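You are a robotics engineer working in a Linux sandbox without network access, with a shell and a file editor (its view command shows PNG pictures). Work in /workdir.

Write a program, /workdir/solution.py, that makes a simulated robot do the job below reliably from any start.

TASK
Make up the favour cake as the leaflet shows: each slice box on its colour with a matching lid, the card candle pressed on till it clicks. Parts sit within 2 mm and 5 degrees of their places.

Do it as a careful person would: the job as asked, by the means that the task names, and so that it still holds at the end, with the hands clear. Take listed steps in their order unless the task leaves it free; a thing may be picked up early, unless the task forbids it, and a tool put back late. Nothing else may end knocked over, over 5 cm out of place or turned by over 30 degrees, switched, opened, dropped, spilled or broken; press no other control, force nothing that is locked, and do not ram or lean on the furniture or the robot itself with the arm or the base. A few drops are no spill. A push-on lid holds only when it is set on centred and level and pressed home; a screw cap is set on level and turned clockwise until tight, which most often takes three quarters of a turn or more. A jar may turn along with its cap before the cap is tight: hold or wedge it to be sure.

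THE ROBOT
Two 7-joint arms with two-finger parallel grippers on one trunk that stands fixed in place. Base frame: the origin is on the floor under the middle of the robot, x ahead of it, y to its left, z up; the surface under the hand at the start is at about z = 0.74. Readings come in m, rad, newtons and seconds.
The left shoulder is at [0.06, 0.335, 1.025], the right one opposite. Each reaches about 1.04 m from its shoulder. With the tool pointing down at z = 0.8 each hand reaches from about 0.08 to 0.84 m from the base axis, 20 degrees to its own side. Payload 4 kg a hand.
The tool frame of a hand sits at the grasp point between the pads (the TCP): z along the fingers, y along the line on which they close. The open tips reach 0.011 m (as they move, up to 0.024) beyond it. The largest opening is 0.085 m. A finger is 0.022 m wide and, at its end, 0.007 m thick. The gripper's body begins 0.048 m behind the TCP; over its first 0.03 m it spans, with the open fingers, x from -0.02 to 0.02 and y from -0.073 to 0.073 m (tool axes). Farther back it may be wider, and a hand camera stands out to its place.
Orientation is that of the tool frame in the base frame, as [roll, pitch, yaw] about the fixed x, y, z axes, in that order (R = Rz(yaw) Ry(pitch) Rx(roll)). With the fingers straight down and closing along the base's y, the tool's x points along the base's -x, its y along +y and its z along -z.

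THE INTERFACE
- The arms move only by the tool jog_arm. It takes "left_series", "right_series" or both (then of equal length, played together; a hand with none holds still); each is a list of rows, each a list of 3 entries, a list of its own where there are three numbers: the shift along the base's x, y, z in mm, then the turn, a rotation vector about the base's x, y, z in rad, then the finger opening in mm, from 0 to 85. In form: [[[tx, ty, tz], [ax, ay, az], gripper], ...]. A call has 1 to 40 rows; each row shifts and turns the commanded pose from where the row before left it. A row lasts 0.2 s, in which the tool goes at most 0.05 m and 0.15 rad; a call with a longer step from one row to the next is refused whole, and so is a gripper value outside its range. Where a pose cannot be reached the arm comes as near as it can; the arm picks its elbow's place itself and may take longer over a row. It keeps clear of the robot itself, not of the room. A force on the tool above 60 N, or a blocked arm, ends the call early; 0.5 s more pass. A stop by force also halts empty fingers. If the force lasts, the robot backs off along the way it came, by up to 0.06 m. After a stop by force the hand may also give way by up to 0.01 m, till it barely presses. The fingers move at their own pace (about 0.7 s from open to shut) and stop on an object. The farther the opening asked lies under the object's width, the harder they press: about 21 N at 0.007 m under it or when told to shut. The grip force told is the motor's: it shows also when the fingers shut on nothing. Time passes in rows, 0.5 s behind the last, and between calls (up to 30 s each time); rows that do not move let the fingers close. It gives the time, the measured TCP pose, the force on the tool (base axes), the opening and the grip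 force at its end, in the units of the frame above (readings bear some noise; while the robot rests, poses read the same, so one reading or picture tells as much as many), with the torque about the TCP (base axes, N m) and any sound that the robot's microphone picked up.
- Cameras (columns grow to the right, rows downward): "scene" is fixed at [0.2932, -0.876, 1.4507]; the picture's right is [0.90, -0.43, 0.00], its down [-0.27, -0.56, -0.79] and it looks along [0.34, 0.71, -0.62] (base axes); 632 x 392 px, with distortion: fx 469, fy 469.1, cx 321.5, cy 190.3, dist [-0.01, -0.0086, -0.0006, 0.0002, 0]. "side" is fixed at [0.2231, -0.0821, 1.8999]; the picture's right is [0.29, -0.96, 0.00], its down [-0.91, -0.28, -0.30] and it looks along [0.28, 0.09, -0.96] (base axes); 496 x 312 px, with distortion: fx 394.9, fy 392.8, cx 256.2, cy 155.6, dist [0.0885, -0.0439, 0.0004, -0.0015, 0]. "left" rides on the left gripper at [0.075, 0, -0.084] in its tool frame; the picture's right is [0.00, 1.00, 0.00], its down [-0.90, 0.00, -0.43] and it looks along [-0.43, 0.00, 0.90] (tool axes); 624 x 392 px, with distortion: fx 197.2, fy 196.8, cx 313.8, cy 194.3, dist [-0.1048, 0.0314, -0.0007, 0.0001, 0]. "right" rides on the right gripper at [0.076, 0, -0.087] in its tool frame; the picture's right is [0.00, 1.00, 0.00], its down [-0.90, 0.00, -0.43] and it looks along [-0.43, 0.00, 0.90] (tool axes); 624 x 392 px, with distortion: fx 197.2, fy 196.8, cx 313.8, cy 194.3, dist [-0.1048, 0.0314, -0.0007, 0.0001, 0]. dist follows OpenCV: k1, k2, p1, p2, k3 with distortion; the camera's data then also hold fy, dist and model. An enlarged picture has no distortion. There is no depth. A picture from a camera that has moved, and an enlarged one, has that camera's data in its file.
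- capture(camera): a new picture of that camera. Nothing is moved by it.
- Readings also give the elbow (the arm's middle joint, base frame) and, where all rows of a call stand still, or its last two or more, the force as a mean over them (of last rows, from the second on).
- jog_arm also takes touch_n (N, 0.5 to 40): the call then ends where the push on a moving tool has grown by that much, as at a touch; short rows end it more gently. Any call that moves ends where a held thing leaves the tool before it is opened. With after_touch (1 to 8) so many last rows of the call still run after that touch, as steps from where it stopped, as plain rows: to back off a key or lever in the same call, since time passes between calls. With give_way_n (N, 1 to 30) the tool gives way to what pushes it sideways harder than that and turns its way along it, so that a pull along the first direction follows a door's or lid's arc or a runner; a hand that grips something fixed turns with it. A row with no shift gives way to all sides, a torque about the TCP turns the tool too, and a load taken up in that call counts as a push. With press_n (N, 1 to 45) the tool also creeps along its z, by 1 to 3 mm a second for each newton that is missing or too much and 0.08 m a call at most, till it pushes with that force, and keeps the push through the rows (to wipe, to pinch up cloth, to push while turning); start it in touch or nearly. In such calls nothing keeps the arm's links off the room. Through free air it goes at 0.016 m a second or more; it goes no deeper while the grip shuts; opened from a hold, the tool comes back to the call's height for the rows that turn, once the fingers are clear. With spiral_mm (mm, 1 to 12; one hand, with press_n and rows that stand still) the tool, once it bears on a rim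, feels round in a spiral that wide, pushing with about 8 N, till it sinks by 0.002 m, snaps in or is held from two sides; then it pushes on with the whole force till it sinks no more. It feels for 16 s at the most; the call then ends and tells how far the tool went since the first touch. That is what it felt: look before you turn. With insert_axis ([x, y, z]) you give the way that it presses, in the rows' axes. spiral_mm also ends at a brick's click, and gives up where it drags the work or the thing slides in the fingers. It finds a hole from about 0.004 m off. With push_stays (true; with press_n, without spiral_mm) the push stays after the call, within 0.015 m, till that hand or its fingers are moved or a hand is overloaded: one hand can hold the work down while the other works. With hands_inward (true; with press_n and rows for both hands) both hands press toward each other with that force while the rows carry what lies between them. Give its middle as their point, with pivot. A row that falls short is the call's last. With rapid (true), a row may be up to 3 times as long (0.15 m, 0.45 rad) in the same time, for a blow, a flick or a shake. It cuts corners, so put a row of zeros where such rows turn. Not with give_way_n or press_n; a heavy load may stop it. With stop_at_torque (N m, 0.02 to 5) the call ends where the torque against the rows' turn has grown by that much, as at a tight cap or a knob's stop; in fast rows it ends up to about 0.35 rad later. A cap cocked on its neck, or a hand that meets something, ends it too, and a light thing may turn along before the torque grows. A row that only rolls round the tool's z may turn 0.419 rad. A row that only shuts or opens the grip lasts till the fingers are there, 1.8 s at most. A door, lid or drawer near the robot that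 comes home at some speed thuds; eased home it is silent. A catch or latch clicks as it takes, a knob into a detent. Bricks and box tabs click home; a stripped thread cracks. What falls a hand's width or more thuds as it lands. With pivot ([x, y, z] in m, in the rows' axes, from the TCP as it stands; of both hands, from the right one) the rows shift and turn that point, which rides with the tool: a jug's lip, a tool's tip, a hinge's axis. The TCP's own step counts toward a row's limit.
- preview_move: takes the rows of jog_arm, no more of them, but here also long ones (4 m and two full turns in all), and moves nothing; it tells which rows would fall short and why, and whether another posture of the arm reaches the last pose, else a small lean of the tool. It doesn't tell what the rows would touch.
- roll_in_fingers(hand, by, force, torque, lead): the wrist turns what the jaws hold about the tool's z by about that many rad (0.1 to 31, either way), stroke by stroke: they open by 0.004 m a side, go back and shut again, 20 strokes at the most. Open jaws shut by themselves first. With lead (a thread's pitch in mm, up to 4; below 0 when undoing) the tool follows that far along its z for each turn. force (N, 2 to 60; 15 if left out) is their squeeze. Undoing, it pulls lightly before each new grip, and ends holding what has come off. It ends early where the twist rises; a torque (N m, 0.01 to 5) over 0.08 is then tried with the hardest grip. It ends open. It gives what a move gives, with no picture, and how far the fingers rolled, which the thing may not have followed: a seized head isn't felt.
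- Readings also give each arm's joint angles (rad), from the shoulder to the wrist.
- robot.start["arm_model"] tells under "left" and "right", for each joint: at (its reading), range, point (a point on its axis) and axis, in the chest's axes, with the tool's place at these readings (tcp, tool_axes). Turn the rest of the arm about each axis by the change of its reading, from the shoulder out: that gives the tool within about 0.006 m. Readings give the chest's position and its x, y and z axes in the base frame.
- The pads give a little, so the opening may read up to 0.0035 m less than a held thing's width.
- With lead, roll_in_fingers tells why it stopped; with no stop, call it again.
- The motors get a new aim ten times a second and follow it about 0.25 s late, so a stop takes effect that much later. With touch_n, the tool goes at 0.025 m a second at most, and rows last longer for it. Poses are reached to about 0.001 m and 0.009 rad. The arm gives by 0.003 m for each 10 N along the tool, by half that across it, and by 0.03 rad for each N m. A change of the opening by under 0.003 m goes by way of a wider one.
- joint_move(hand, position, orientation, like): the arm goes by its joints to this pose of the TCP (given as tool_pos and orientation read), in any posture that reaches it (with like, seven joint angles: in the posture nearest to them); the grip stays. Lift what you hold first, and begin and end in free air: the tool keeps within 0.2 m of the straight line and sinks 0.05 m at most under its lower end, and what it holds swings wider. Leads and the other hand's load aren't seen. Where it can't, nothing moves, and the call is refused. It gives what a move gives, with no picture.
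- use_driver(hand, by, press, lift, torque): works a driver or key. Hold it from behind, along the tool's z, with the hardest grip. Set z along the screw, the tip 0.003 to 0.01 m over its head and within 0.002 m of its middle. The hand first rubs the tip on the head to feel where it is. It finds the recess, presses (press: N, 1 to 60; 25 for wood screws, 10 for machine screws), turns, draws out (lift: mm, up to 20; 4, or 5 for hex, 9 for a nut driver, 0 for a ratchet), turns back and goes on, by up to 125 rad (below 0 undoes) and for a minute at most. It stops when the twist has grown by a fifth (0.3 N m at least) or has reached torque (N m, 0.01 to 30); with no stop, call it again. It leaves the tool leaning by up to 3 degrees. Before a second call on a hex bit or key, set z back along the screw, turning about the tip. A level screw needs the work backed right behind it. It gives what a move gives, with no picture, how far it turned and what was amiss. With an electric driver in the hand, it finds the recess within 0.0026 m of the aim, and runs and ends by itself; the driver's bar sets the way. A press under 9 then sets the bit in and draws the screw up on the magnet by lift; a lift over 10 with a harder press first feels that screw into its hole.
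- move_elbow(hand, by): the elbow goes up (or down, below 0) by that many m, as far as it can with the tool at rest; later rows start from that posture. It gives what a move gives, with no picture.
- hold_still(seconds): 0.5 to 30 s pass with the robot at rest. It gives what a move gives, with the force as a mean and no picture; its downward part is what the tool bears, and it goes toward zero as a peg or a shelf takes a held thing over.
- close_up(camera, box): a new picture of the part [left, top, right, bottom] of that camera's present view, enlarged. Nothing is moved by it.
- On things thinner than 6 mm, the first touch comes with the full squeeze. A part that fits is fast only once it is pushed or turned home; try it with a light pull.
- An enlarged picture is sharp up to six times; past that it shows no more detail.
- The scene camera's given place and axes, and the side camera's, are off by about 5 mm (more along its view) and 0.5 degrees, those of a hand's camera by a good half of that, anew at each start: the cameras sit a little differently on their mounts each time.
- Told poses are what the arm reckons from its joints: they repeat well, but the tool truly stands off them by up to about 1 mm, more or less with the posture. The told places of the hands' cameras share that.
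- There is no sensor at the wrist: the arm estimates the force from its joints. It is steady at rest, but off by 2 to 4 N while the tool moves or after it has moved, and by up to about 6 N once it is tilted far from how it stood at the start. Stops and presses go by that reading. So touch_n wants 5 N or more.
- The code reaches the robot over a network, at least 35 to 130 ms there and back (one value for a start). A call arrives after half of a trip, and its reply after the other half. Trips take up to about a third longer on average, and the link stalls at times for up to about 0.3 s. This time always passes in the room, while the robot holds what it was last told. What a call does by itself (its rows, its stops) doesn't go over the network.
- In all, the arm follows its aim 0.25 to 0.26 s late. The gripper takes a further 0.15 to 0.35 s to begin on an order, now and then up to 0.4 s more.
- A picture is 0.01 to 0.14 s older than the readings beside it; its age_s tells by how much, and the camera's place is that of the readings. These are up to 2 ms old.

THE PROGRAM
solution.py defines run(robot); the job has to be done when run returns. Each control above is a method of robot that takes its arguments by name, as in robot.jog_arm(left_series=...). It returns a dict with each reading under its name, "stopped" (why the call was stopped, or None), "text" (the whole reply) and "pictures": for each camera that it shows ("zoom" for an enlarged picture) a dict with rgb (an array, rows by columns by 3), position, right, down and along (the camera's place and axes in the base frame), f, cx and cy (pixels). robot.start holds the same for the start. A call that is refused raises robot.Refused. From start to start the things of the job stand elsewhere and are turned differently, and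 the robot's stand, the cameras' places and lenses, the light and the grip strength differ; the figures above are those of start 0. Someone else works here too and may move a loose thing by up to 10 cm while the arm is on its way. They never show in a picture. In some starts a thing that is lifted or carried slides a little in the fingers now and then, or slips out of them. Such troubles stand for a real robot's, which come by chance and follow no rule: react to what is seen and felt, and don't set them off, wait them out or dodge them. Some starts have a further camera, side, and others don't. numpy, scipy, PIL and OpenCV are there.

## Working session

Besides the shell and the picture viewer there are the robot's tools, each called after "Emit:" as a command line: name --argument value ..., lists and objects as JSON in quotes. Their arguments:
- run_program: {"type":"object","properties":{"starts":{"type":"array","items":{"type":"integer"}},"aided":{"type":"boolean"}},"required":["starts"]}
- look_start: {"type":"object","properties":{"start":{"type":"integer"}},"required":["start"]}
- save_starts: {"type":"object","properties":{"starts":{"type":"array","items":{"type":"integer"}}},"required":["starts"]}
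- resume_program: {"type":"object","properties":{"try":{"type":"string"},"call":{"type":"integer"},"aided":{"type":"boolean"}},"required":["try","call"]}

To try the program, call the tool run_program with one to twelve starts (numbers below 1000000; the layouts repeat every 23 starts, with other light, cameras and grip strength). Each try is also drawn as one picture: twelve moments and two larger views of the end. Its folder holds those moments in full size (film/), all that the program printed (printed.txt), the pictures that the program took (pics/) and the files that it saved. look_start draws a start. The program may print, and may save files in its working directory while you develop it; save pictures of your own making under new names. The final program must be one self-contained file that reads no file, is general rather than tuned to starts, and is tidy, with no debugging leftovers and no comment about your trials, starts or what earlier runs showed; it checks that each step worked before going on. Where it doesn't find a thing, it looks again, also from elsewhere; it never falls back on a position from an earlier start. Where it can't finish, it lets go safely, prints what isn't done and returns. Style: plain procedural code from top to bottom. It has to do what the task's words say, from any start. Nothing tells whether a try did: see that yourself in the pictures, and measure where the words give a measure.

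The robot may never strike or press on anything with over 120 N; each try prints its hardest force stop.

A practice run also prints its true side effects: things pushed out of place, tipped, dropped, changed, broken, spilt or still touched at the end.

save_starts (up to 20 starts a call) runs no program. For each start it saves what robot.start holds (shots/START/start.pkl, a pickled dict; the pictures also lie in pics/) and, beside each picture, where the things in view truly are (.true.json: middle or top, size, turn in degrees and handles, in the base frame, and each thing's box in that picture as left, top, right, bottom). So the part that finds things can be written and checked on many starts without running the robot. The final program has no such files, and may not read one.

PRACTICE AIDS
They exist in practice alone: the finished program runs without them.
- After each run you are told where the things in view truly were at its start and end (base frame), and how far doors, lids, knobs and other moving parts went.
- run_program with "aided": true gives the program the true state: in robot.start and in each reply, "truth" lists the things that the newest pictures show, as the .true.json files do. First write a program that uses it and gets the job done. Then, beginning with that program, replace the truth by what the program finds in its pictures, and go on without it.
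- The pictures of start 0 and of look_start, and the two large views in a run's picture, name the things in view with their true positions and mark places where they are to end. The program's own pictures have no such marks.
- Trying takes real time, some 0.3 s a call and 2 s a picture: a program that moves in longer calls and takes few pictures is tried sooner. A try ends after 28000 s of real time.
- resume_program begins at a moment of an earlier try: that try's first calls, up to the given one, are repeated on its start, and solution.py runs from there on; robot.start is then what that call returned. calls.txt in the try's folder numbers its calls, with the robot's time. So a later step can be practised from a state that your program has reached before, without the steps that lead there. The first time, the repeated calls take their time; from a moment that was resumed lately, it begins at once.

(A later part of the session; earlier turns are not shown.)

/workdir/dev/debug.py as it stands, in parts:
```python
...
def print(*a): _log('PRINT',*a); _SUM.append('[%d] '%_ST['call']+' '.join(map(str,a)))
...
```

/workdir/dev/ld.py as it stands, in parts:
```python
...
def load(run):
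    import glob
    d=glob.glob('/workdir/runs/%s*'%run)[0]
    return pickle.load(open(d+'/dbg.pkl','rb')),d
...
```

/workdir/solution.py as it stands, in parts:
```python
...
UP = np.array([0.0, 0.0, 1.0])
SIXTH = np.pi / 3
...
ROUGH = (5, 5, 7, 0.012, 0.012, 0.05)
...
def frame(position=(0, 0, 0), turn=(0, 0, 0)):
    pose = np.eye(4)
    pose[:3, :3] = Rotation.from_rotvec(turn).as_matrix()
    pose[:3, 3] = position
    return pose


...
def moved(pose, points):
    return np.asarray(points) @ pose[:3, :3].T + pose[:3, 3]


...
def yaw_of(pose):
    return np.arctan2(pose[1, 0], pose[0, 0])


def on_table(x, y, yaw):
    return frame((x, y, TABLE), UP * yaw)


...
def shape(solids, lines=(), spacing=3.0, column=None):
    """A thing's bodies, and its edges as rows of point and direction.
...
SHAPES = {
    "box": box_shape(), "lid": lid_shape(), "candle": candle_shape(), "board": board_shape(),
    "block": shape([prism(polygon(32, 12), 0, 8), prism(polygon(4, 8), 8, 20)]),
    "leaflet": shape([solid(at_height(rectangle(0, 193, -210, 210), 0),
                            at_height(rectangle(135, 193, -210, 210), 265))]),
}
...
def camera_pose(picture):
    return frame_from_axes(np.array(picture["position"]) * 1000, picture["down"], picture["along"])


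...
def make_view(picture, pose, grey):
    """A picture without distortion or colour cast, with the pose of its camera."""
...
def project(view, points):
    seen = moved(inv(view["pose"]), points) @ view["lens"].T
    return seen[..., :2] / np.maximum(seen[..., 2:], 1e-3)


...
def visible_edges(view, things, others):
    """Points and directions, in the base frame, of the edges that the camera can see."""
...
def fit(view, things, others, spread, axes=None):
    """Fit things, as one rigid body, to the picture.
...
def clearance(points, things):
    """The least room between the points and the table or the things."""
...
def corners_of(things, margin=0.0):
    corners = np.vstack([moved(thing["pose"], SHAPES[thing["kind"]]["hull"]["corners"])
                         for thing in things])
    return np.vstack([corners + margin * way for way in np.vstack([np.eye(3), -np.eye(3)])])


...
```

Emit:
run_program --starts '[2001,2002,2003,2004,2005,2006,2007,2008,2009,2010,2011]' --aided false

```text
start 2001: the program ran to its end; ended at 481 s after 268 calls; force stops 0; side effects: none; picture: runs/025_start2001/film.png
truly, at the start (base frame, m): cake board middle [0.615, -0.02, 0.754], turned -90.0 degrees; pink slice box middle [0.544, 0.192, 0.762], turned -35.0 degrees; pink slice lid middle [0.765, -0.107, 0.754], turned -96.0 degrees; yellow slice box middle [0.751, 0.163, 0.762], turned -110.0 degrees; yellow slice lid middle [0.668, -0.356, 0.754], turned 92.0 degrees; teal slice box middle [0.623, 0.343, 0.762], turned -102.0 degrees; teal slice lid middle [0.551, -0.256, 0.754], turned -83.0 degrees; pink slice box middle [0.42, 0.0, 0.762], turned -86.0 degrees; pink slice lid middle [0.355, -0.375, 0.754], turned 95.0 degrees;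 yellow slice box middle [0.4, 0.31, 0.762], turned -112.0 degrees; yellow slice lid middle [0.712, -0.253, 0.754], turned 30.0 degrees; teal slice box middle [0.75, 0.309, 0.762], turned -79.0 degrees; teal slice lid middle [0.82, -0.403, 0.754], turned 129.0 degrees; card candle middle [0.756, 0.072, 0.8], turned -73.0 degrees
truly, at the end (base frame, m): cake board middle [0.615, -0.02, 0.754], turned -90.0 degrees; pink slice box middle [0.571, -0.02, 0.768], turned 90.0 degrees; pink slice lid middle [0.661, -0.02, 0.798], turned -90.0 degrees; yellow slice box middle [0.593, -0.058, 0.768], turned 150.0 degrees; yellow slice lid middle [0.594, -0.059, 0.798], turned 150.0 degrees; teal slice box middle [0.638, -0.059, 0.768], turned -150.0 degrees; teal slice lid middle [0.639, -0.059, 0.798], turned -150.0 degrees; pink slice box middle [0.661, -0.021, 0.768], turned -90.0 degrees; pink slice lid middle [0.571, -0.02, 0.798], turned 90.0 degrees; yellow slice box middle [0.638, 0.019, 0.768], turned -30.0 degrees; yellow slice lid middle [0.639, 0.019, 0.798], turned -30.0 degrees; teal slice box middle [0.593, 0.019, 0.768], turned 30.0 degrees; teal slice lid middle [0.592, 0.019, 0.798], turned 30.0 degrees; card candle middle [0.615, -0.02, 0.809], turned -74.0 degrees; brass button middle [0.503, 0.69, 0.746], turned -90.0 degrees; long divider middle [0.567, 0.715, 0.766], turned -90.0 degrees
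the cake is made up

start 2002: the program ran to its end; ended at 497 s after 268 calls; force stops 0; side effects: none; picture: runs/025_start2002/film.png
truly, at the start (base frame, m): cake board middle [0.615, -0.02, 0.754], turned -90.0 degrees; pink slice box middle [0.393, -0.034, 0.762], turned -101.0 degrees; pink slice lid middle [0.815, -0.376, 0.754], turned 32.0 degrees; yellow slice box middle [0.433, 0.208, 0.762], turned -148.0 degrees; yellow slice lid middle [0.501, -0.214, 0.754], turned 10.0 degrees; teal slice box middle [0.649, 0.377, 0.762], turned 154.0 degrees; teal slice lid middle [0.615, -0.217, 0.754], turned 112.0 degrees; pink slice box middle [0.57, 0.176, 0.762], turned -137.0 degrees; pink slice lid middle [0.389, -0.3, 0.754], turned 71.0 degrees; yellow slice box middle [0.407, 0.348, 0.762], turned 83.0 degrees; yellow slice lid middle [0.729, -0.228, 0.754], turned 133.0 degrees; teal slice box middle [0.807, 0.288, 0.762], turned -167.0 degrees; teal slice lid middle [0.678, -0.363, 0.754], turned -167.0 degrees; card candle middle [0.755, -0.02, 0.8], turned -88.0 degrees
truly, at the end (base frame, m): cake board middle [0.615, -0.02, 0.754], turned -90.0 degrees; pink slice box middle [0.57, -0.02, 0.768], turned 90.0 degrees; pink slice lid middle [0.57, -0.02, 0.798], turned 90.0 degrees; yellow slice box middle [0.638, 0.019, 0.768], turned -29.0 degrees; yellow slice lid middle [0.593, -0.059, 0.798], turned 150.0 degrees; teal slice box middle [0.638, -0.059, 0.768], turned -150.0 degrees; teal slice lid middle [0.639, -0.059, 0.798], turned -150.0 degrees; pink slice box middle [0.661, -0.02, 0.768], turned -90.0 degrees; pink slice lid middle [0.661, -0.02, 0.798], turned -90.0 degrees; yellow slice box middle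 [0.593, -0.059, 0.768], turned 150.0 degrees; yellow slice lid middle [0.639, 0.019, 0.798], turned -29.0 degrees; teal slice box middle [0.593, 0.019, 0.768], turned 30.0 degrees; teal slice lid middle [0.594, 0.02, 0.798], turned 30.0 degrees; card candle middle [0.615, -0.02, 0.809], turned -88.0 degrees; brass button middle [0.503, 0.69, 0.746], turned -90.0 degrees; long divider middle [0.567, 0.715, 0.766], turned -90.0 degrees
the cake is made up

start 2003: the program ran to its end; ended at 500 s after 272 calls; force stops 0; side effects: none; picture: runs/025_start2003/film.png
truly, at the start (base frame, m): cake board middle [0.606, -0.036, 0.754], turned -89.0 degrees; pink slice box middle [0.52, 0.147, 0.762], turned 62.0 degrees; pink slice lid middle [0.796, -0.403, 0.754], turned 90.0 degrees; yellow slice box middle [0.646, 0.145, 0.762], turned -153.0 degrees; yellow slice lid middle [0.414, -0.075, 0.754], turned 87.0 degrees; teal slice box middle [0.629, 0.278, 0.762], turned 70.0 degrees; teal slice lid middle [0.555, -0.267, 0.754], turned 95.0 degrees; pink slice box middle [0.39, 0.037, 0.762], turned -108.0 degrees; pink slice lid middle [0.576, -0.379, 0.754], turned 160.0 degrees; yellow slice box middle [0.49, 0.293, 0.762], turned -128.0 degrees; yellow slice lid middle [0.654, -0.273, 0.754], turned 33.0 degrees; teal slice box middle [0.772, 0.311, 0.762], turned 154.0 degrees; teal slice lid middle [0.791, -0.288, 0.754], turned -18.0 degrees; card candle middle [0.734, 0.151, 0.8], turned -88.0 degrees; peg block middle [0.734, 0.151, 0.75], turned -88.0 degrees
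truly, at the end (base frame, m): cake board middle [0.606, -0.036, 0.754], turned -89.0 degrees; pink slice box middle [0.652, -0.036, 0.768], turned -89.0 degrees; pink slice lid middle [0.562, -0.037, 0.798], turned 92.0 degrees; yellow slice box middle [0.585, -0.075, 0.768], turned 151.0 degrees; yellow slice lid middle [0.585, -0.075, 0.798], turned 151.0 degrees; teal slice box middle [0.63, -0.074, 0.768], turned -149.0 degrees; teal slice lid middle [0.63, -0.074, 0.798], turned -148.0 degrees; pink slice box middle [0.562, -0.037, 0.768], turned 92.0 degrees; pink slice lid middle [0.652, -0.035, 0.798], turned -89.0 degrees; yellow slice box middle [0.628, 0.004, 0.768], turned -29.0 degrees; yellow slice lid middle [0.629, 0.004, 0.798], turned -29.0 degrees; teal slice box middle [0.583, 0.003, 0.768], turned 32.0 degrees; teal slice lid middle [0.583, 0.003, 0.798], turned 32.0 degrees; card candle middle [0.606, -0.036, 0.809], turned -87.0 degrees; brass button middle [0.503, 0.69, 0.746], turned -90.0 degrees; long divider middle [0.567, 0.715, 0.766], turned -90.0 degrees
the cake is made up

start 2004: the program ran to its end; ended at 499 s after 273 calls; force stops 0; side effects: none; picture: runs/025_start2004/film.png
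truly, at the start (base frame, m): cake board middle [0.601, 0.032, 0.754], turned -91.0 degrees; pink slice box middle [0.511, 0.29, 0.762], turned -80.0 degrees; pink slice lid middle [0.724, -0.137, 0.754], turned 145.0 degrees; yellow slice box middle [0.743, 0.364, 0.762], turned 3.0 degrees; yellow slice lid middle [0.395, -0.105, 0.754], turned -133.0 degrees; teal slice box middle [0.642, 0.42, 0.762], turned -82.0 degrees; teal slice lid middle [0.681, -0.378, 0.754], turned 7.0 degrees; pink slice box middle [0.65, 0.24, 0.762], turned -91.0 degrees; pink slice lid middle [0.393, -0.368, 0.754], turned 149.0 degrees; yellow slice box middle [0.384, 0.032, 0.762], turned -110.0 degrees; yellow slice lid middle [0.508, -0.174, 0.754], turned -98.0 degrees; teal slice box middle [0.503, 0.428, 0.762], turned 48.0 degrees; teal slice lid middle [0.609, -0.183, 0.754], turned -72.0 degrees; card candle middle [0.749, 0.12, 0.8], turned -90.0 degrees; peg block middle [0.749, 0.12, 0.75], turned -90.0 degrees
truly, at the end (base frame, m): cake board middle [0.601, 0.032, 0.754], turned -91.0 degrees; pink slice box middle [0.556, 0.032, 0.768], turned 89.0 degrees; pink slice lid middle [0.647, 0.032, 0.798], turned -91.0 degrees; yellow slice box middle [0.624, 0.071, 0.768], turned -31.0 degrees; yellow slice lid middle [0.578, -0.006, 0.798], turned 149.0 degrees; teal slice box middle [0.623, -0.007, 0.768], turned -150.0 degrees; teal slice lid middle [0.58, 0.072, 0.798], turned 30.0 degrees; pink slice box middle [0.646, 0.032, 0.768], turned -91.0 degrees; pink slice lid middle [0.556, 0.032, 0.798], turned 89.0 degrees; yellow slice box middle [0.578, -0.006, 0.768], turned 150.0 degrees; yellow slice lid middle [0.625, 0.071, 0.798], turned -31.0 degrees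; teal slice box middle [0.58, 0.071, 0.768], turned 29.0 degrees; teal slice lid middle [0.624, -0.007, 0.798], turned -150.0 degrees; card candle middle [0.601, 0.032, 0.809], turned -90.0 degrees; brass button middle [0.503, 0.74, 0.746], turned -90.0 degrees; long divider middle [0.567, 0.765, 0.766], turned -90.0 degrees
the cake is made up

start 2005: the program ran to its end; ended at 523 s after 288 calls; force stops 0; side effects: none; picture: runs/025_start2005/film.png
truly, at the start (base frame, m): cake board middle [0.665, -0.07, 0.754], turned -90.0 degrees; pink slice box middle [0.498, 0.149, 0.762], turned 162.0 degrees; pink slice lid middle [0.847, -0.349, 0.754], turned -83.0 degrees; yellow slice box middle [0.424, -0.029, 0.762], turned -56.0 degrees; yellow slice lid middle [0.484, -0.238, 0.754], turned -100.0 degrees; teal slice box middle [0.782, 0.118, 0.762], turned -174.0 degrees; teal slice lid middle [0.652, -0.289, 0.754], turned -128.0 degrees; pink slice box middle [0.642, 0.143, 0.762], turned 111.0 degrees; pink slice lid middle [0.516, -0.47, 0.754], turned -64.0 degrees; yellow slice box middle [0.54, 0.333, 0.762], turned -102.0 degrees; yellow slice lid middle [0.77, -0.238, 0.754], turned 174.0 degrees; teal slice box middle [0.674, 0.328, 0.762], turned 113.0 degrees; teal slice lid middle [0.716, -0.515, 0.754], turned -159.0 degrees; card candle middle [0.812, 0.007, 0.8], turned -90.0 degrees; peg block middle [0.812, 0.007, 0.75], turned -90.0 degrees
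truly, at the end (base frame, m): cake board middle [0.665, -0.07, 0.754], turned -90.0 degrees; pink slice box middle [0.711, -0.07, 0.768], turned -90.0 degrees; pink slice lid middle [0.621, -0.07, 0.798], turned 91.0 degrees; yellow slice box middle [0.688, -0.031, 0.768], turned -30.0 degrees; yellow slice lid middle [0.688, -0.031, 0.798], turned -30.0 degrees; teal slice box middle [0.688, -0.109, 0.768], turned -150.0 degrees; teal slice lid middle [0.688, -0.109, 0.798], turned -150.0 degrees; pink slice box middle [0.621, -0.07, 0.768], turned 91.0 degrees; pink slice lid middle [0.711, -0.07, 0.798], turned -90.0 degrees; yellow slice box middle [0.643, -0.109, 0.768], turned 150.0 degrees; yellow slice lid middle [0.643, -0.109, 0.798], turned 150.0 degrees; teal slice box middle [0.643, -0.03, 0.768], turned 31.0 degrees; teal slice lid middle [0.643, -0.03, 0.798], turned 31.0 degrees; card candle middle [0.665, -0.07, 0.809], turned -60.0 degrees; brass button middle [0.553, 0.64, 0.746], turned -90.0 degrees; long divider middle [0.617, 0.665, 0.766], turned -90.0 degrees
the cake is made up

start 2006: the program ran to its end; ended at 581 s after 295 calls; force stops 0; side effects: none; picture: runs/025_start2006/film.png
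truly, at the start (base frame, m): cake board middle [0.599, -0.051, 0.754], turned -91.0 degrees; pink slice box middle [0.326, 0.001, 0.762], turned -110.0 degrees; pink slice lid middle [0.817, -0.446, 0.754], turned -168.0 degrees; yellow slice box middle [0.822, 0.156, 0.762], turned -10.0 degrees; yellow slice lid middle [0.451, -0.257, 0.754], turned 176.0 degrees; teal slice box middle [0.568, 0.289, 0.762], turned 164.0 degrees; teal slice lid middle [0.462, -0.417, 0.754], turned 40.0 degrees; pink slice box middle [0.567, 0.129, 0.762], turned 98.0 degrees; pink slice lid middle [0.609, -0.433, 0.754], turned -90.0 degrees; yellow slice box middle [0.45, 0.28, 0.762], turned 62.0 degrees; yellow slice lid middle [0.693, -0.296, 0.754], turned -141.0 degrees; teal slice box middle [0.748, 0.274, 0.762], turned -152.0 degrees; teal slice lid middle [0.582, -0.315, 0.754], turned -81.0 degrees; card candle middle [0.704, 0.102, 0.8], turned -70.0 degrees; peg block middle [0.704, 0.102, 0.75], turned -70.0 degrees; leaflet middle [0.891, -0.115, 0.873], turned -90.0 degrees
truly, at the end (base frame, m): cake board middle [0.6, -0.051, 0.754], turned -91.0 degrees; pink slice box middle [0.555, -0.05, 0.768], turned 89.0 degrees; pink slice lid middle [0.556, -0.05, 0.798], turned 89.0 degrees; yellow slice box middle [0.577, -0.09, 0.768], turned 149.0 degrees; yellow slice lid middle [0.578, -0.089, 0.798], turned 149.0 degrees; teal slice box middle [0.579, -0.011, 0.768], turned 29.0 degrees; teal slice lid middle [0.579, -0.011, 0.798], turned 29.0 degrees; pink slice box middle [0.645, -0.053, 0.768], turned -91.0 degrees; pink slice lid middle [0.645, -0.053, 0.798], turned -91.0 degrees; yellow slice box middle [0.624, -0.012, 0.768], turned -31.0 degrees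; yellow slice lid middle [0.624, -0.013, 0.798], turned -31.0 degrees; teal slice box middle [0.623, -0.09, 0.768], turned -151.0 degrees; teal slice lid middle [0.623, -0.09, 0.798], turned -151.0 degrees; card candle middle [0.6, -0.051, 0.809], turned -71.0 degrees; brass button middle [0.503, 0.64, 0.746], turned -90.0 degrees; long divider middle [0.567, 0.665, 0.766], turned -90.0 degrees
setback: the yellow box slipped out of the fingers
the cake is made up

start 2007: the program ran to its end; ended at 479 s after 259 calls; force stops 0; side effects: none; picture: runs/025_start2007/film.png
truly, at the start (base frame, m): cake board middle [0.664, -0.034, 0.754], turned -91.0 degrees; pink slice box middle [0.513, 0.144, 0.762], turned -2.0 degrees; pink slice lid middle [0.865, -0.337, 0.754], turned 1.0 degrees; yellow slice box middle [0.513, -0.032, 0.762], turned -94.0 degrees; yellow slice lid middle [0.575, -0.267, 0.754], turned -35.0 degrees; teal slice box middle [0.786, 0.191, 0.762], turned -89.0 degrees; teal slice lid middle [0.671, -0.214, 0.754], turned 91.0 degrees; pink slice box middle [0.683, 0.267, 0.762], turned -111.0 degrees; pink slice lid middle [0.48, -0.39, 0.754], turned 155.0 degrees; yellow slice box middle [0.67, 0.141, 0.762], turned -152.0 degrees; yellow slice lid middle [0.749, -0.222, 0.754], turned -96.0 degrees; teal slice box middle [0.934, 0.31, 0.762], turned 10.0 degrees; teal slice lid middle [0.694, -0.337, 0.754], turned -165.0 degrees; card candle middle [0.808, 0.087, 0.8], turned -87.0 degrees; peg block middle [0.808, 0.087, 0.75], turned -87.0 degrees
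truly, at the end (base frame, m): cake board middle [0.664, -0.034, 0.754], turned -91.0 degrees; pink slice box middle [0.619, -0.034, 0.768], turned 89.0 degrees; pink slice lid middle [0.619, -0.034, 0.798], turned 89.0 degrees; yellow slice box middle [0.688, 0.004, 0.768], turned -31.0 degrees; yellow slice lid middle [0.688, 0.005, 0.798], turned -31.0 degrees; teal slice box middle [0.686, -0.074, 0.768], turned -151.0 degrees; teal slice lid middle [0.687, -0.074, 0.798], turned -151.0 degrees; pink slice box middle [0.71, -0.035, 0.768], turned -91.0 degrees; pink slice lid middle [0.71, -0.035, 0.798], turned -91.0 degrees; yellow slice box middle [0.642, -0.072, 0.768], turned 149.0 degrees; yellow slice lid middle [0.642, -0.073, 0.798], turned 149.0 degrees; teal slice box middle [0.642, 0.005, 0.768], turned 29.0 degrees; teal slice lid middle [0.642, 0.005, 0.798], turned 30.0 degrees; card candle middle [0.664, -0.034, 0.809], turned -87.0 degrees; brass button middle [0.553, 0.69, 0.746], turned -90.0 degrees; long divider middle [0.617, 0.715, 0.766], turned -90.0 degrees
the cake is made up

start 2008: the program ran to its end; ended at 473 s after 259 calls; force stops 0; side effects: none; picture: runs/025_start2008/film.png
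truly, at the start (base frame, m): cake board middle [0.666, 0.039, 0.754], turned -90.0 degrees; pink slice box middle [0.788, 0.448, 0.762], turned 70.0 degrees; pink slice lid middle [0.771, -0.193, 0.754], turned -179.0 degrees; yellow slice box middle [0.49, 0.153, 0.762], turned 52.0 degrees; yellow slice lid middle [0.639, -0.122, 0.754], turned -91.0 degrees; teal slice box middle [0.646, 0.486, 0.762], turned 80.0 degrees; teal slice lid middle [0.649, -0.3, 0.754], turned 142.0 degrees; pink slice box middle [0.517, 0.515, 0.762], turned 176.0 degrees; pink slice lid middle [0.51, -0.324, 0.754], turned -167.0 degrees; yellow slice box middle [0.467, 0.335, 0.762], turned 102.0 degrees; yellow slice lid middle [0.408, -0.113, 0.754], turned -147.0 degrees; teal slice box middle [0.787, 0.304, 0.762], turned -18.0 degrees; teal slice lid middle [0.468, 0.028, 0.754], turned 178.0 degrees; card candle middle [0.811, 0.175, 0.8], turned -106.0 degrees; peg block middle [0.811, 0.175, 0.75], turned -106.0 degrees
truly, at the end (base frame, m): cake board middle [0.666, 0.039, 0.754], turned -90.0 degrees; pink slice box middle [0.622, 0.039, 0.768], turned 90.0 degrees; pink slice lid middle [0.622, 0.039, 0.798], turned 90.0 degrees; yellow slice box middle [0.689, 0.077, 0.768], turned -30.0 degrees; yellow slice lid middle [0.644, 0.0, 0.798], turned 151.0 degrees; teal slice box middle [0.69, -0.001, 0.768], turned -150.0 degrees; teal slice lid middle [0.645, 0.077, 0.798], turned 30.0 degrees; pink slice box middle [0.712, 0.038, 0.768], turned -91.0 degrees; pink slice lid middle [0.712, 0.037, 0.798], turned -91.0 degrees; yellow slice box middle [0.644, -0.001, 0.768], turned 150.0 degrees; yellow slice lid middle [0.688, 0.077, 0.798], turned -30.0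 degrees; teal slice box middle [0.645, 0.077, 0.768], turned 30.0 degrees; teal slice lid middle [0.69, -0.001, 0.798], turned -150.0 degrees; card candle middle [0.666, 0.039, 0.809], turned -106.0 degrees; brass button middle [0.553, 0.79, 0.746], turned -90.0 degrees; long divider middle [0.617, 0.815, 0.766], turned -90.0 degrees
the cake is made up

start 2009: the program ran to its end; ended at 547 s after 284 calls; force stops 0; side effects: none; picture: runs/025_start2009/film.png
truly, at the start (base frame, m): cake board middle [0.615, 0.08, 0.754], turned -90.0 degrees; pink slice box middle [0.362, 0.064, 0.762], turned -115.0 degrees; pink slice lid middle [0.798, -0.305, 0.754], turned -134.0 degrees; yellow slice box middle [0.627, 0.393, 0.762], turned -61.0 degrees; yellow slice lid middle [0.509, -0.207, 0.754], turned 103.0 degrees; teal slice box middle [0.836, 0.362, 0.762], turned 54.0 degrees; teal slice lid middle [0.444, -0.07, 0.754], turned -126.0 degrees; pink slice box middle [0.701, 0.246, 0.762], turned -37.0 degrees; pink slice lid middle [0.473, -0.365, 0.754], turned -34.0 degrees; yellow slice box middle [0.448, 0.469, 0.762], turned -105.0 degrees; yellow slice lid middle [0.708, -0.161, 0.754], turned 4.0 degrees; teal slice box middle [0.563, 0.269, 0.762], turned 72.0 degrees; teal slice lid middle [0.609, -0.13, 0.754], turned -78.0 degrees; card candle middle [0.769, 0.147, 0.8], turned -66.0 degrees; peg block middle [0.769, 0.147, 0.75], turned -66.0 degrees
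truly, at the end (base frame, m): cake board middle [0.616, 0.08, 0.754], turned -90.0 degrees; pink slice box middle [0.571, 0.08, 0.768], turned 90.0 degrees; pink slice lid middle [0.571, 0.08, 0.798], turned 90.0 degrees; yellow slice box middle [0.639, 0.119, 0.768], turned -30.0 degrees; yellow slice lid middle [0.639, 0.118, 0.798], turned -31.0 degrees; teal slice box middle [0.593, 0.119, 0.768], turned 29.0 degrees; teal slice lid middle [0.593, 0.119, 0.798], turned 29.0 degrees; pink slice box middle [0.662, 0.08, 0.768], turned -90.0 degrees; pink slice lid middle [0.662, 0.08, 0.798], turned -90.0 degrees; yellow slice box middle [0.594, 0.041, 0.768], turned 150.0 degrees; yellow slice lid middle [0.594, 0.042, 0.798], turned 150.0 degrees; teal slice box middle [0.638, 0.041, 0.768], turned -150.0 degrees; teal slice lid middle [0.638, 0.041, 0.798], turned -150.0 degrees; card candle middle [0.616, 0.08, 0.809], turned -66.0 degrees; brass button middle [0.503, 0.79, 0.746], turned -90.0 degrees; long divider middle [0.567, 0.815, 0.766], turned -90.0 degrees
setback: the pink lid slipped out of the fingers
the cake is made up

start 2010: the program ran to its end; ended at 637 s after 321 calls; force stops 0; side effects: none; picture: runs/025_start2010/film.png
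truly, at the start (base frame, m): cake board middle [0.615, 0.08, 0.754], turned -90.0 degrees; pink slice box middle [0.656, 0.399, 0.762], turned 107.0 degrees; pink slice lid middle [0.897, -0.232, 0.754], turned 167.0 degrees; yellow slice box middle [0.68, 0.289, 0.762], turned -76.0 degrees; yellow slice lid middle [0.338, -0.121, 0.754], turned -105.0 degrees; teal slice box middle [0.543, 0.364, 0.762], turned -144.0 degrees; teal slice lid middle [0.679, -0.084, 0.754], turned -4.0 degrees; pink slice box middle [0.336, 0.222, 0.762], turned -159.0 degrees; pink slice lid middle [0.51, -0.116, 0.754], turned -70.0 degrees; yellow slice box middle [0.562, 0.517, 0.762], turned -26.0 degrees; yellow slice lid middle [0.408, 0.062, 0.754], turned 145.0 degrees; teal slice box middle [0.862, 0.374, 0.762], turned 79.0 degrees; teal slice lid middle [0.559, -0.256, 0.754], turned -60.0 degrees; card candle middle [0.753, 0.176, 0.8], turned -94.0 degrees; peg block middle [0.753, 0.176, 0.75], turned -94.0 degrees
truly, at the end (base frame, m): cake board middle [0.603, 0.021, 0.754], turned -81.0 degrees; pink slice box middle [0.648, 0.029, 0.768], turned -81.0 degrees; pink slice lid middle [0.56, 0.015, 0.798], turned 99.0 degrees; yellow slice box middle [0.62, 0.063, 0.768], turned -22.0 degrees; yellow slice lid middle [0.587, -0.021, 0.798], turned 159.0 degrees; teal slice box middle [0.631, -0.014, 0.768], turned -141.0 degrees; teal slice lid middle [0.576, 0.057, 0.798], turned 39.0 degrees; pink slice box middle [0.559, 0.015, 0.768], turned 99.0 degrees; pink slice lid middle [0.648, 0.029, 0.798], turned -81.0 degrees; yellow slice box middle [0.587, -0.021, 0.768], turned 159.0 degrees; yellow slice lid middle [0.62, 0.063, 0.798], turned -22.0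 degrees; teal slice box middle [0.576, 0.057, 0.768], turned 39.0 degrees; teal slice lid middle [0.632, -0.013, 0.798], turned -141.0 degrees; card candle middle [0.603, 0.021, 0.809], turned -85.0 degrees; brass button middle [0.503, 0.79, 0.746], turned -90.0 degrees; long divider middle [0.567, 0.815, 0.766], turned -90.0 degrees
setback: the board is not where it was
setback: the pink box slipped out of the fingers
setback: the teal lid is no longer where it was
the cake is made up

start 2011: the program ran to its end; ended at 510 s after 277 calls; force stops 0; side effects: none; picture: runs/025_start2011/film.png
truly, at the start (base frame, m): cake board middle [0.615, 0.03, 0.754], turned -90.0 degrees; pink slice box middle [0.335, 0.304, 0.762], turned -33.0 degrees; pink slice lid middle [0.453, -0.355, 0.754], turned -87.0 degrees; yellow slice box middle [0.728, 0.259, 0.762], turned -64.0 degrees; yellow slice lid middle [0.621, -0.202, 0.754], turned 148.0 degrees; teal slice box middle [0.503, 0.355, 0.762], turned -72.0 degrees; teal slice lid middle [0.482, -0.211, 0.754], turned -49.0 degrees; pink slice box middle [0.566, 0.187, 0.762], turned -172.0 degrees; pink slice lid middle [0.729, -0.256, 0.754], turned -1.0 degrees; yellow slice box middle [0.44, 0.049, 0.762], turned -60.0 degrees; yellow slice lid middle [0.739, -0.148, 0.754], turned 27.0 degrees; teal slice box middle [0.797, 0.401, 0.762], turned 156.0 degrees; teal slice lid middle [0.726, -0.342, 0.754], turned 90.0 degrees; card candle middle [0.752, 0.072, 0.8], turned -89.0 degrees; peg block middle [0.752, 0.072, 0.75], turned -89.0 degrees
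truly, at the end (base frame, m): cake board middle [0.616, 0.03, 0.754], turned -90.0 degrees; pink slice box middle [0.571, 0.031, 0.768], turned 90.0 degrees; pink slice lid middle [0.662, 0.031, 0.798], turned -90.0 degrees; yellow slice box middle [0.594, -0.009, 0.768], turned 150.0 degrees; yellow slice lid middle [0.639, 0.069, 0.798], turned -30.0 degrees; teal slice box middle [0.639, -0.009, 0.768], turned -150.0 degrees; teal slice lid middle [0.594, 0.069, 0.798], turned 30.0 degrees; pink slice box middle [0.661, 0.03, 0.768], turned -90.0 degrees; pink slice lid middle [0.572, 0.031, 0.798], turned 90.0 degrees; yellow slice box middle [0.638, 0.069, 0.768], turned -30.0 degrees; yellow slice lid middle [0.594, -0.009, 0.798], turned 150.0 degrees; teal slice box middle [0.593, 0.069, 0.768], turned 30.0 degrees; teal slice lid middle [0.639, -0.009, 0.798], turned -150.0 degrees; card candle middle [0.616, 0.03, 0.809], turned -89.0 degrees; brass button middle [0.503, 0.74, 0.746], turned -90.0 degrees; long divider middle [0.567, 0.765, 0.766], turned -90.0 degrees
the cake is made up
```

View /workdir/runs/025_start2010/film.png

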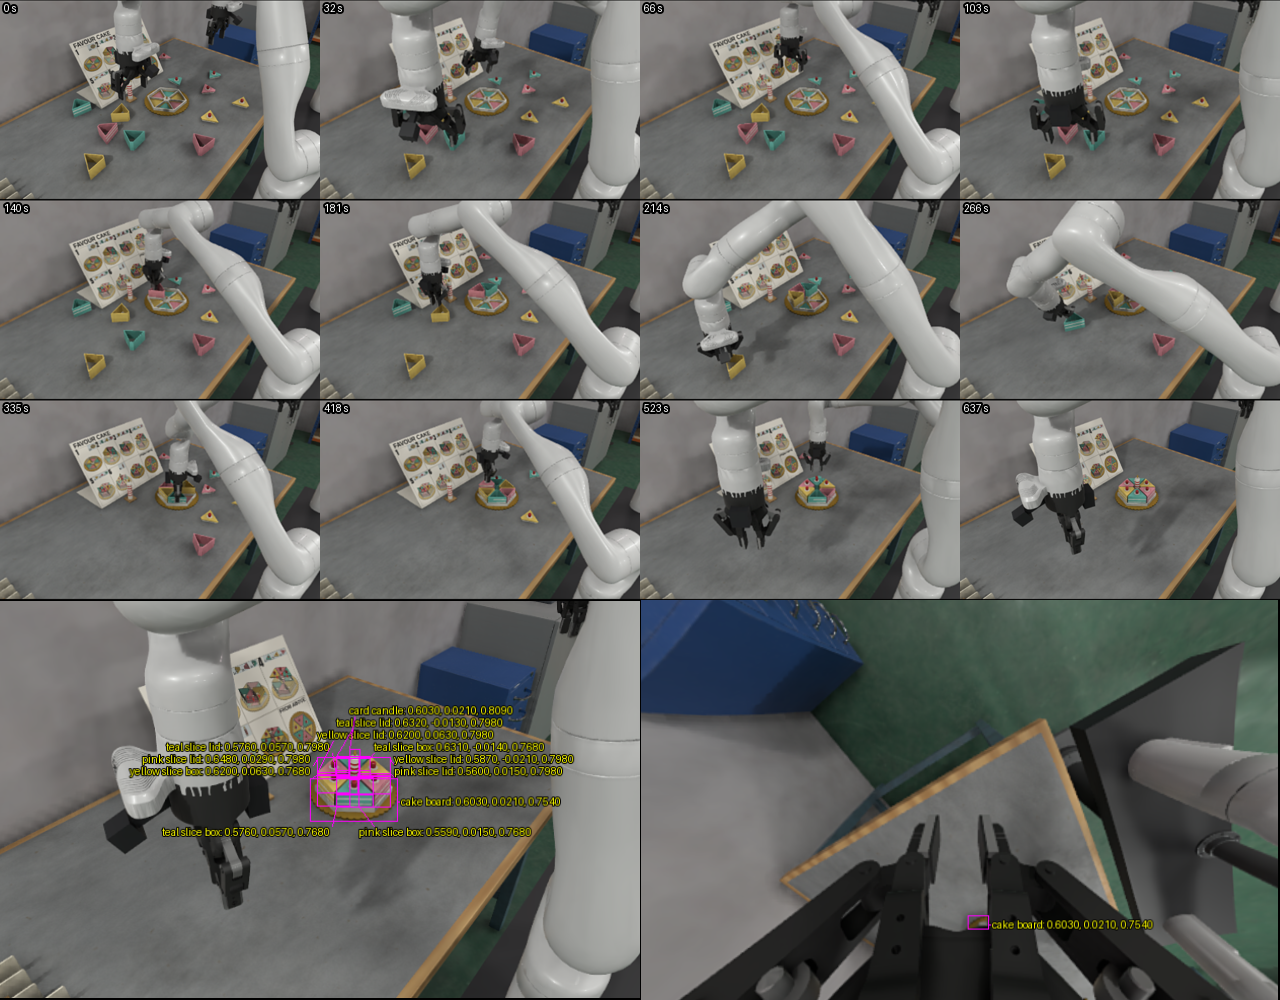

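```bash
cd /workdir; d=runs/025_start2010; cat $d/printed.txt; ls $d/film; ls $d/pics | grep png | tr '\n' ' '; echo; sed -n 1,110p $d/calls.txt | awk '{printf "%s %s %s | ", $1,$2,$4}'; cat dev/tile.py
```

```text
setback: the board is not where it was
setback: the pink box slipped out of the fingers
setback: the teal lid is no longer where it was
the cake is made up
00_0s.png
01_32s.png
02_66s.png
03_103s.png
04_140s.png
05_181s.png
06_214s.png
07_266s.png
08_335s.png
09_418s.png
10_523s.png
11_637s.png
000_left.png 000_right.png 000_scene.png 000_side.png 005_right.png 006_zoom.png 009_right.png 011_zoom.png 014_zoom.png 016_zoom.png 020_zoom.png 023_right.png 024_zoom.png 025_zoom.png 026_zoom.png 027_zoom.png 028_zoom.png 029_zoom.png 030_zoom.png 033_right.png 034_zoom.png 035_zoom.png 039_zoom.png 041_zoom.png 044_zoom.png 046_zoom.png 049_left.png 050_zoom.png 051_zoom.png 052_zoom.png 053_zoom.png 054_zoom.png 055_zoom.png 056_zoom.png 059_left.png 060_zoom.png 061_zoom.png 062_zoom.png 066_right.png 067_zoom.png 071_left.png 072_zoom.png 075_zoom.png 083_zoom.png 086_zoom.png 092_zoom.png 095_zoom.png 102_zoom.png 105_zoom.png 111_zoom.png 113_zoom.png 120_zoom.png 124_zoom.png 130_zoom.png 133_zoom.png 141_zoom.png 144_zoom.png 150_zoom.png 153_zoom.png 160_zoom.png 167_zoom.png 174_zoom.png 176_zoom.png 183_zoom.png 184_left.png 185_zoom.png 187_zoom.png 194_zoom.png 197_zoom.png 203_zoom.png 205_zoom.png 214_zoom.png 215_zoom.png 217_zoom.png 224_zoom.png 227_zoom.png 233_zoom.png 235_zoom.png 241_zoom.png 245_zoom.png 250_zoom.png 253_zoom.png 260_zoom.png 263_zoom.png 268_zoom.png 270_zoom.png 277_zoom.png 280_zoom.png 285_zoom.png 288_zoom.png 294_zoom.png 297_zoom.png 302_zoom.png 305_zoom.png 307_zoom.png 308_zoom.png 309_zoom.png 311_zoom.png 318_zoom.png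 321_zoom.png 326_zoom.png 328_zoom.png 336_zoom.png 339_zoom.png 344_zoom.png 347_zoom.png 354_zoom.png 357_zoom.png 362_zoom.png 
1 3.1 jog_arm | 2 7.9 jog_arm | 3 11.3 jog_arm | 4 11.4 capture | 5 11.6 close_up | 6 17.5 jog_arm | 7 17.6 capture | 8 20.2 jog_arm | 9 20.3 close_up | 10 23.7 jog_arm | 11 23.8 close_up | 12 28.1 jog_arm | 13 28.2 close_up | 14 31.6 jog_arm | 15 33.0 move_elbow | 16 33.1 close_up | 17 40.9 jog_arm | 18 41.0 capture | 19 41.2 close_up | 20 41.8 close_up | 21 42.3 close_up | 22 42.9 close_up | 23 43.6 close_up | 24 44.2 close_up | 25 44.5 close_up | 26 50.9 jog_arm | 27 51.0 capture | 28 51.1 close_up | 29 51.6 close_up | 30 54.4 jog_arm | 31 58.0 jog_arm | 32 58.1 close_up | 33 61.5 jog_arm | 34 61.6 close_up | 35 66.0 jog_arm | 36 66.1 close_up | 37 69.5 jog_arm | 38 69.6 close_up | 39 76.9 jog_arm | 40 77.0 capture | 41 77.2 close_up | 42 78.3 close_up | 43 79.1 close_up | 44 79.9 close_up | 45 80.8 close_up | 46 81.3 close_up | 47 81.6 close_up | 48 88.6 jog_arm | 49 88.7 capture | 50 89.0 close_up | 51 90.1 close_up | 52 91.2 close_up | 53 94.6 jog_arm | 54 98.5 jog_arm | 55 98.5 capture | 56 98.8 close_up | 57 102.9 jog_arm | 58 106.7 jog_arm | 59 106.8 capture | 60 107.2 close_up | 61 115.3 jog_arm | 62 115.4 close_up | 63 117.6 jog_arm | 64 120.4 jog_arm | 65 121.6 jog_arm | 66 123.4 jog_arm | 67 131.3 jog_arm | 68 131.4 close_up | 69 133.3 jog_arm | 70 135.7 jog_arm | 71 135.8 close_up | 72 137.2 jog_arm | 73 140.4 jog_arm | 74 141.6 jog_arm | 75 143.0 jog_arm | 76 143.1 close_up | 77 148.5 jog_arm | 78 148.6 close_up | 79 150.8 jog_arm | 80 153.4 jog_arm | 81 154.6 jog_arm | 82 156.2 jog_arm | 83 161.2 jog_arm | 84 161.3 close_up | 85 163.3 jog_arm | 86 165.8 jog_arm | 87 165.9 close_up | 88 167.5 jog_arm | 89 170.9 jog_arm | 90 172.5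 jog_arm | 91 173.9 jog_arm | 92 174.0 close_up | 93 178.6 jog_arm | 94 178.7 close_up | 95 180.9 jog_arm | 96 183.5 jog_arm | 97 184.7 jog_arm | 98 186.3 jog_arm | 99 190.3 jog_arm | 100 190.4 close_up | 101 192.4 jog_arm | 102 194.9 jog_arm | 103 195.0 close_up | 104 196.5 jog_arm | 105 199.9 jog_arm | 106 201.6 jog_arm | 107 203.0 jog_arm | 108 203.1 close_up | 109 209.8 jog_arm | 110 211.3 move_elbow | import sys,cv2,numpy as np
def tile(fs,out,cols=2,scale=1.0):
    ims=[]
    for f in fs:
        im=cv2.imread(f) if isinstance(f,str) else f
        if scale!=1: im=cv2.resize(im,None,fx=scale,fy=scale,interpolation=cv2.INTER_AREA if scale<1 else cv2.INTER_CUBIC)
        im=im.copy()
        if isinstance(f,str): cv2.putText(im,f.split('/')[-1][:-4],(3,14),0,0.45,(0,255,255),1)
        ims.append(im)
    H=max(i.shape[0] for i in ims);W=max(i.shape[1] for i in ims)
    rows=(len(ims)+cols-1)//cols
    c=np.zeros((rows*H,cols*W,3),np.uint8)
    for k,i in enumerate(ims): c[k//cols*H:k//cols*H+i.shape[0],k%cols*W:k%cols*W+i.shape[1]]=i
    cv2.imwrite(out,c)
if __name__=='__main__': tile(sys.argv[4:],sys.argv[1],int(sys.argv[2]),float(sys.argv[3]))
```

```bash
cd /workdir && d=runs/025_start2010; sed -n 110,175p $d/calls.txt | awk '{printf "%s %s %s | ", $1,$2,$4}'; echo; for n in 144 150 153 160 167 174 176 183 185 187 194; do python3 -c "
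import json;j=json.load(open('$d/pics/${n}_zoom.json'));print($n,[round(x,3) for x in j['position']],[round(x,2) for x in j['along']])"; done; python3 dev/tile.py out/s2010.png 3 0.8 $d/pics/{144,150,153,160,167,174,176,183}_zoom.png $d/pics/184_left.png $d/pics/185_zoom.png $d/film/07_266s.png $d/film/08_335s.png
```

```text
110 211.3 move_elbow | 111 211.4 close_up | 112 213.7 jog_arm | 113 216.6 jog_arm | 114 217.9 jog_arm | 115 219.6 jog_arm | 116 226.6 jog_arm | 117 226.7 close_up | 118 228.6 jog_arm | 119 231.0 jog_arm | 120 231.1 close_up | 121 232.5 jog_arm | 122 236.1 jog_arm | 123 237.3 jog_arm | 124 238.7 jog_arm | 125 238.8 close_up | 126 244.4 jog_arm | 127 246.3 move_elbow | 128 246.4 close_up | 129 248.4 jog_arm | 130 251.4 jog_arm | 131 252.8 jog_arm | 132 254.7 jog_arm | 133 258.5 jog_arm | 134 258.6 close_up | 135 259.7 jog_arm | 136 263.1 jog_arm | 137 264.5 jog_arm | 138 266.1 jog_arm | 139 270.8 jog_arm | 140 270.9 close_up | 141 272.9 jog_arm | 142 275.7 jog_arm | 143 277.1 jog_arm | 144 278.7 jog_arm | 145 283.0 jog_arm | 146 283.1 close_up | 147 290.1 jog_arm | 148 290.2 close_up | 149 291.6 jog_arm | 150 294.9 jog_arm | 151 296.4 jog_arm | 152 297.8 jog_arm | 153 300.0 jog_arm | 154 300.1 close_up | 155 301.8 capture | 156 301.9 close_up | 157 309.1 jog_arm | 158 309.2 close_up | 159 311.5 jog_arm | 160 314.1 jog_arm | 161 315.3 jog_arm | 162 316.9 jog_arm | 163 325.6 jog_arm | 164 325.7 close_up | 165 327.6 jog_arm | 166 330.0 jog_arm | 167 330.1 close_up | 168 331.8 jog_arm | 169 335.4 jog_arm | 170 336.8 jog_arm | 171 338.2 jog_arm | 172 338.3 close_up | 173 344.6 jog_arm | 174 344.7 close_up | 175 346.8 jog_arm | 
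144 [0.657, -0.027, 0.886] [-0.48, 0.28, -0.83]
150 [0.662, -0.031, 0.911] [-0.48, 0.27, -0.83]
153 [0.858, 0.408, 0.955] [0.09, -0.08, -0.99]
160 [0.698, 0.345, 0.961] [0.06, -0.1, -0.99]
167 [0.693, 0.421, 0.923] [-0.22, -0.38, -0.9]
174 [0.644, 0.182, 0.937] [-0.37, -0.21, -0.9]
176 [0.587, 0.185, 0.928] [0.0, 0.42, -0.91]
183 [0.588, 0.003, 1.019] [0.14, 0.4, -0.9]
185 [0.588, 0.004, 1.019] [0.14, 0.4, -0.9]
187 [0.589, 0.337, 0.923] [-0.0, -0.44, -0.9]
194 [0.499, 0.032, 0.935] [0.33, 0.27, -0.9]
```

View /workdir/out/s2010.png

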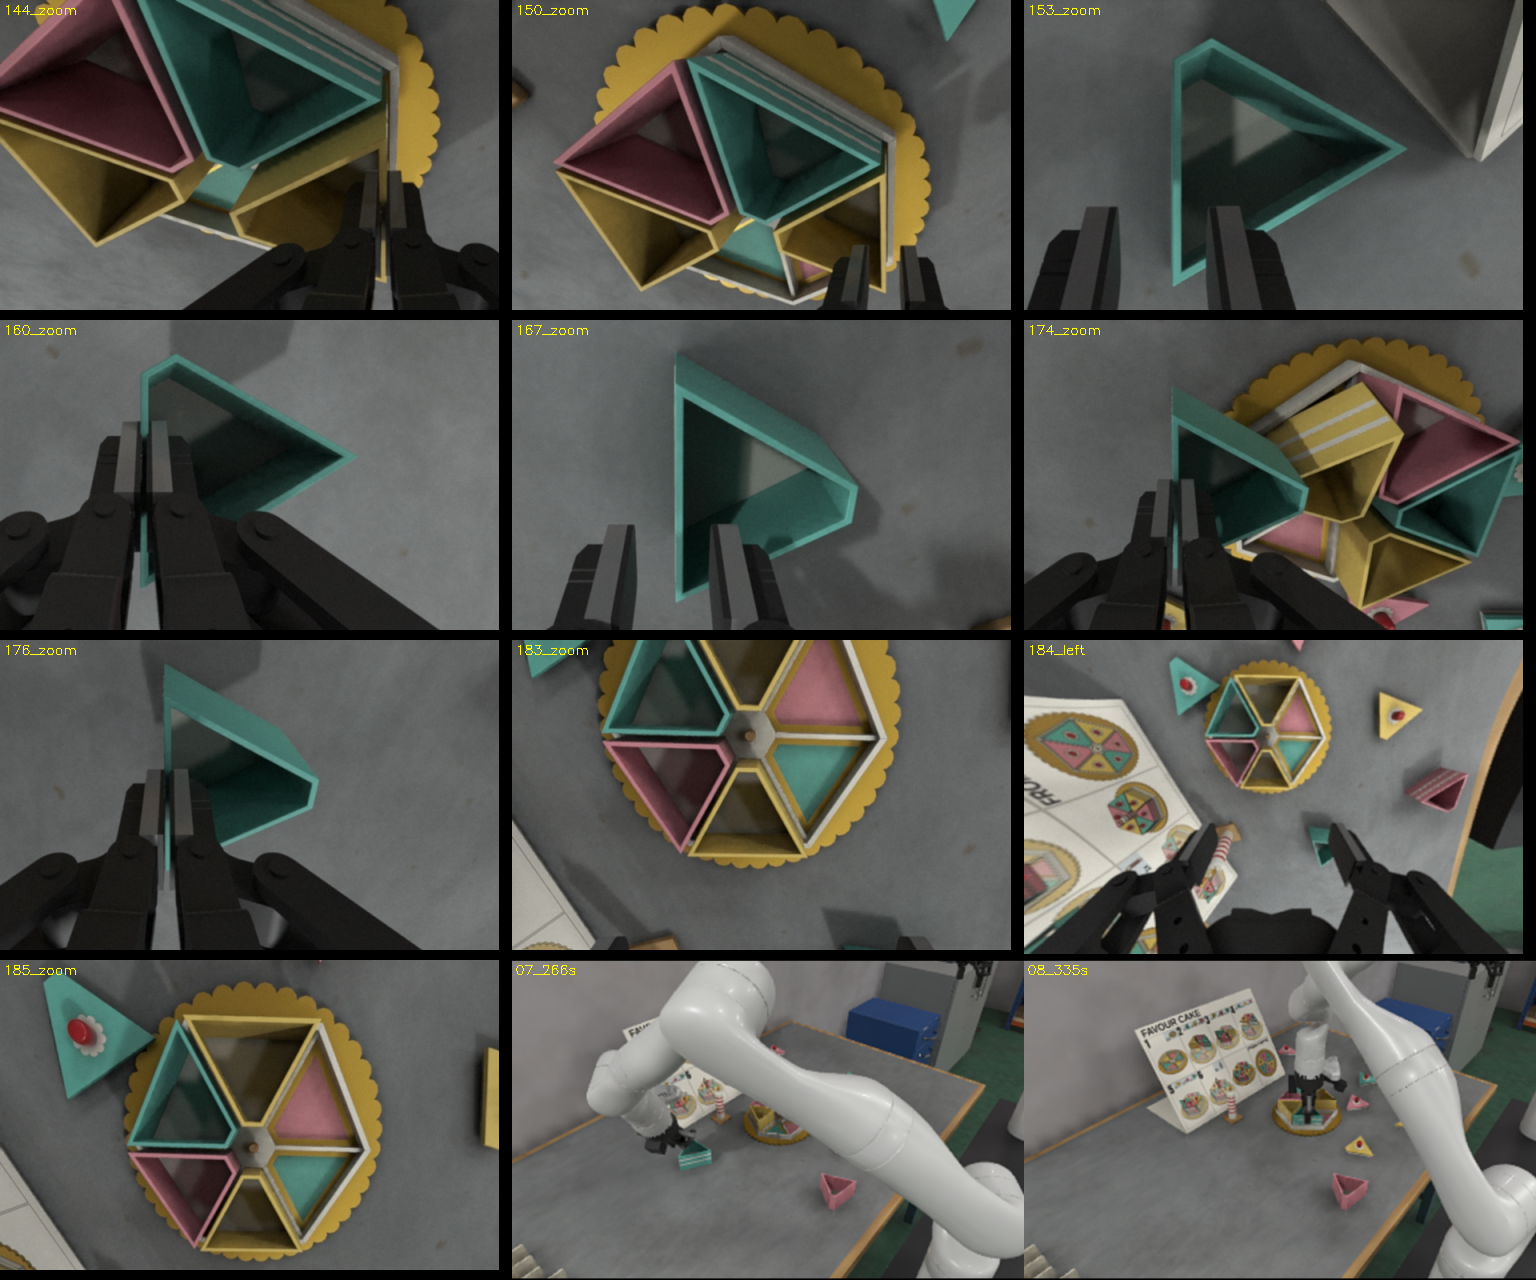

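```bash
cd /workdir && cat > dev/chk2010.py <<'E'
import json
exec(open('solution.py').read())
d='runs/025_start2010/pics/'
def V(n):
    j=json.load(open(d+n+'.json')); j['rgb']=cv2.imread(d+n+'.png')[:,:,::-1]
    return make_view(j,camera_pose(j),1)
def cakeat(x,y,yaw):
    b={'kind':'board','pose':on_table(x,y,np.radians(yaw+90))}
    return [b]+[{'kind':'box','pose':b['pose']@frame(turn=UP*k*SIXTH)@frame((45.5,0,6))} for k in (0,1,-1,-2)]
for n in ('150_zoom','174_zoom'):
    v=V(n)
    for name,c in (('old',cakeat(615,80,-90)),('new',cakeat(603,21,-81))):
        m,s=fit(v,c,[],ROUGH); p=m@c[0]['pose']; print(n,name,'share %.2f'%s,p[:3,3].round(1),np.degrees(yaw_of(p)).round(1))
v=V('174_zoom'); c=cakeat(603,21,-81); m,s=fit(v,c,[],ROUGH)
for t in c: t['pose']=m@t['pose']
held={'kind':'box','pose':on_table(615,80,0)@frame(turn=UP*2*SIXTH)@frame((45.5,0,64))}
m,s=fit(v,[held],[],(4,4,8,.1,.1,.1)); held['pose']=m@held['pose']
pts=moved(held['pose'],SHAPES['box']['skin'])
print('held share %.2f'%s,held['pose'][:3,3].round(1),'tilt',np.degrees(np.arccos(held['pose'][2,2])).round(1),'lowest',pts[:,2].min().round(1),'cake top',corners_of(c)[:,2].max().round(1),'room',round(clearance(pts,c),1))
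im=cv2.imread(d+'174_zoom.png'); im=cv2.resize(im,None,fx=2,fy=2)
for things,o,col in ((c,[held],(255,0,0)),([held],[],(0,0,255))):
    for q in project(v,visible_edges(v,things,o)[0]): cv2.circle(im,tuple(int(a) for a in q*2+.5),1,col,-1)
f=[cv2.imread('runs/025_start2010/film/'+n) for n in ('06_214s.png','07_266s.png','08_335s.png')]
h,w=f[0].shape[:2]
crop=np.hstack([cv2.resize(a[int(.35*h):int(.68*h),int(.38*w):int(.68*w)],(416,286),interpolation=cv2.INTER_CUBIC) for a in f])
W=max(im.shape[1],crop.shape[1]); pad=lambda a:np.pad(a,((0,0),(0,W-a.shape[1]),(0,0)))
cv2.imwrite('out/s2010b.png',np.vstack([pad(im),pad(crop)]))
E
python3 dev/chk2010.py
```

```text
150_zoom old share 0.89 [617.6  81.5 744.9] 0.0
150_zoom new share 0.06 [600.9  20.8 736.3] 10.8
174_zoom old share 0.11 [609.   75.6 748.2] -1.6
174_zoom new share 0.54 [602.3  20.6 745. ] 8.3
held share 0.77 [592.5 123.4 789.7] tilt 2.0 lowest 788.7 cake top 796.4 room -1.0
```

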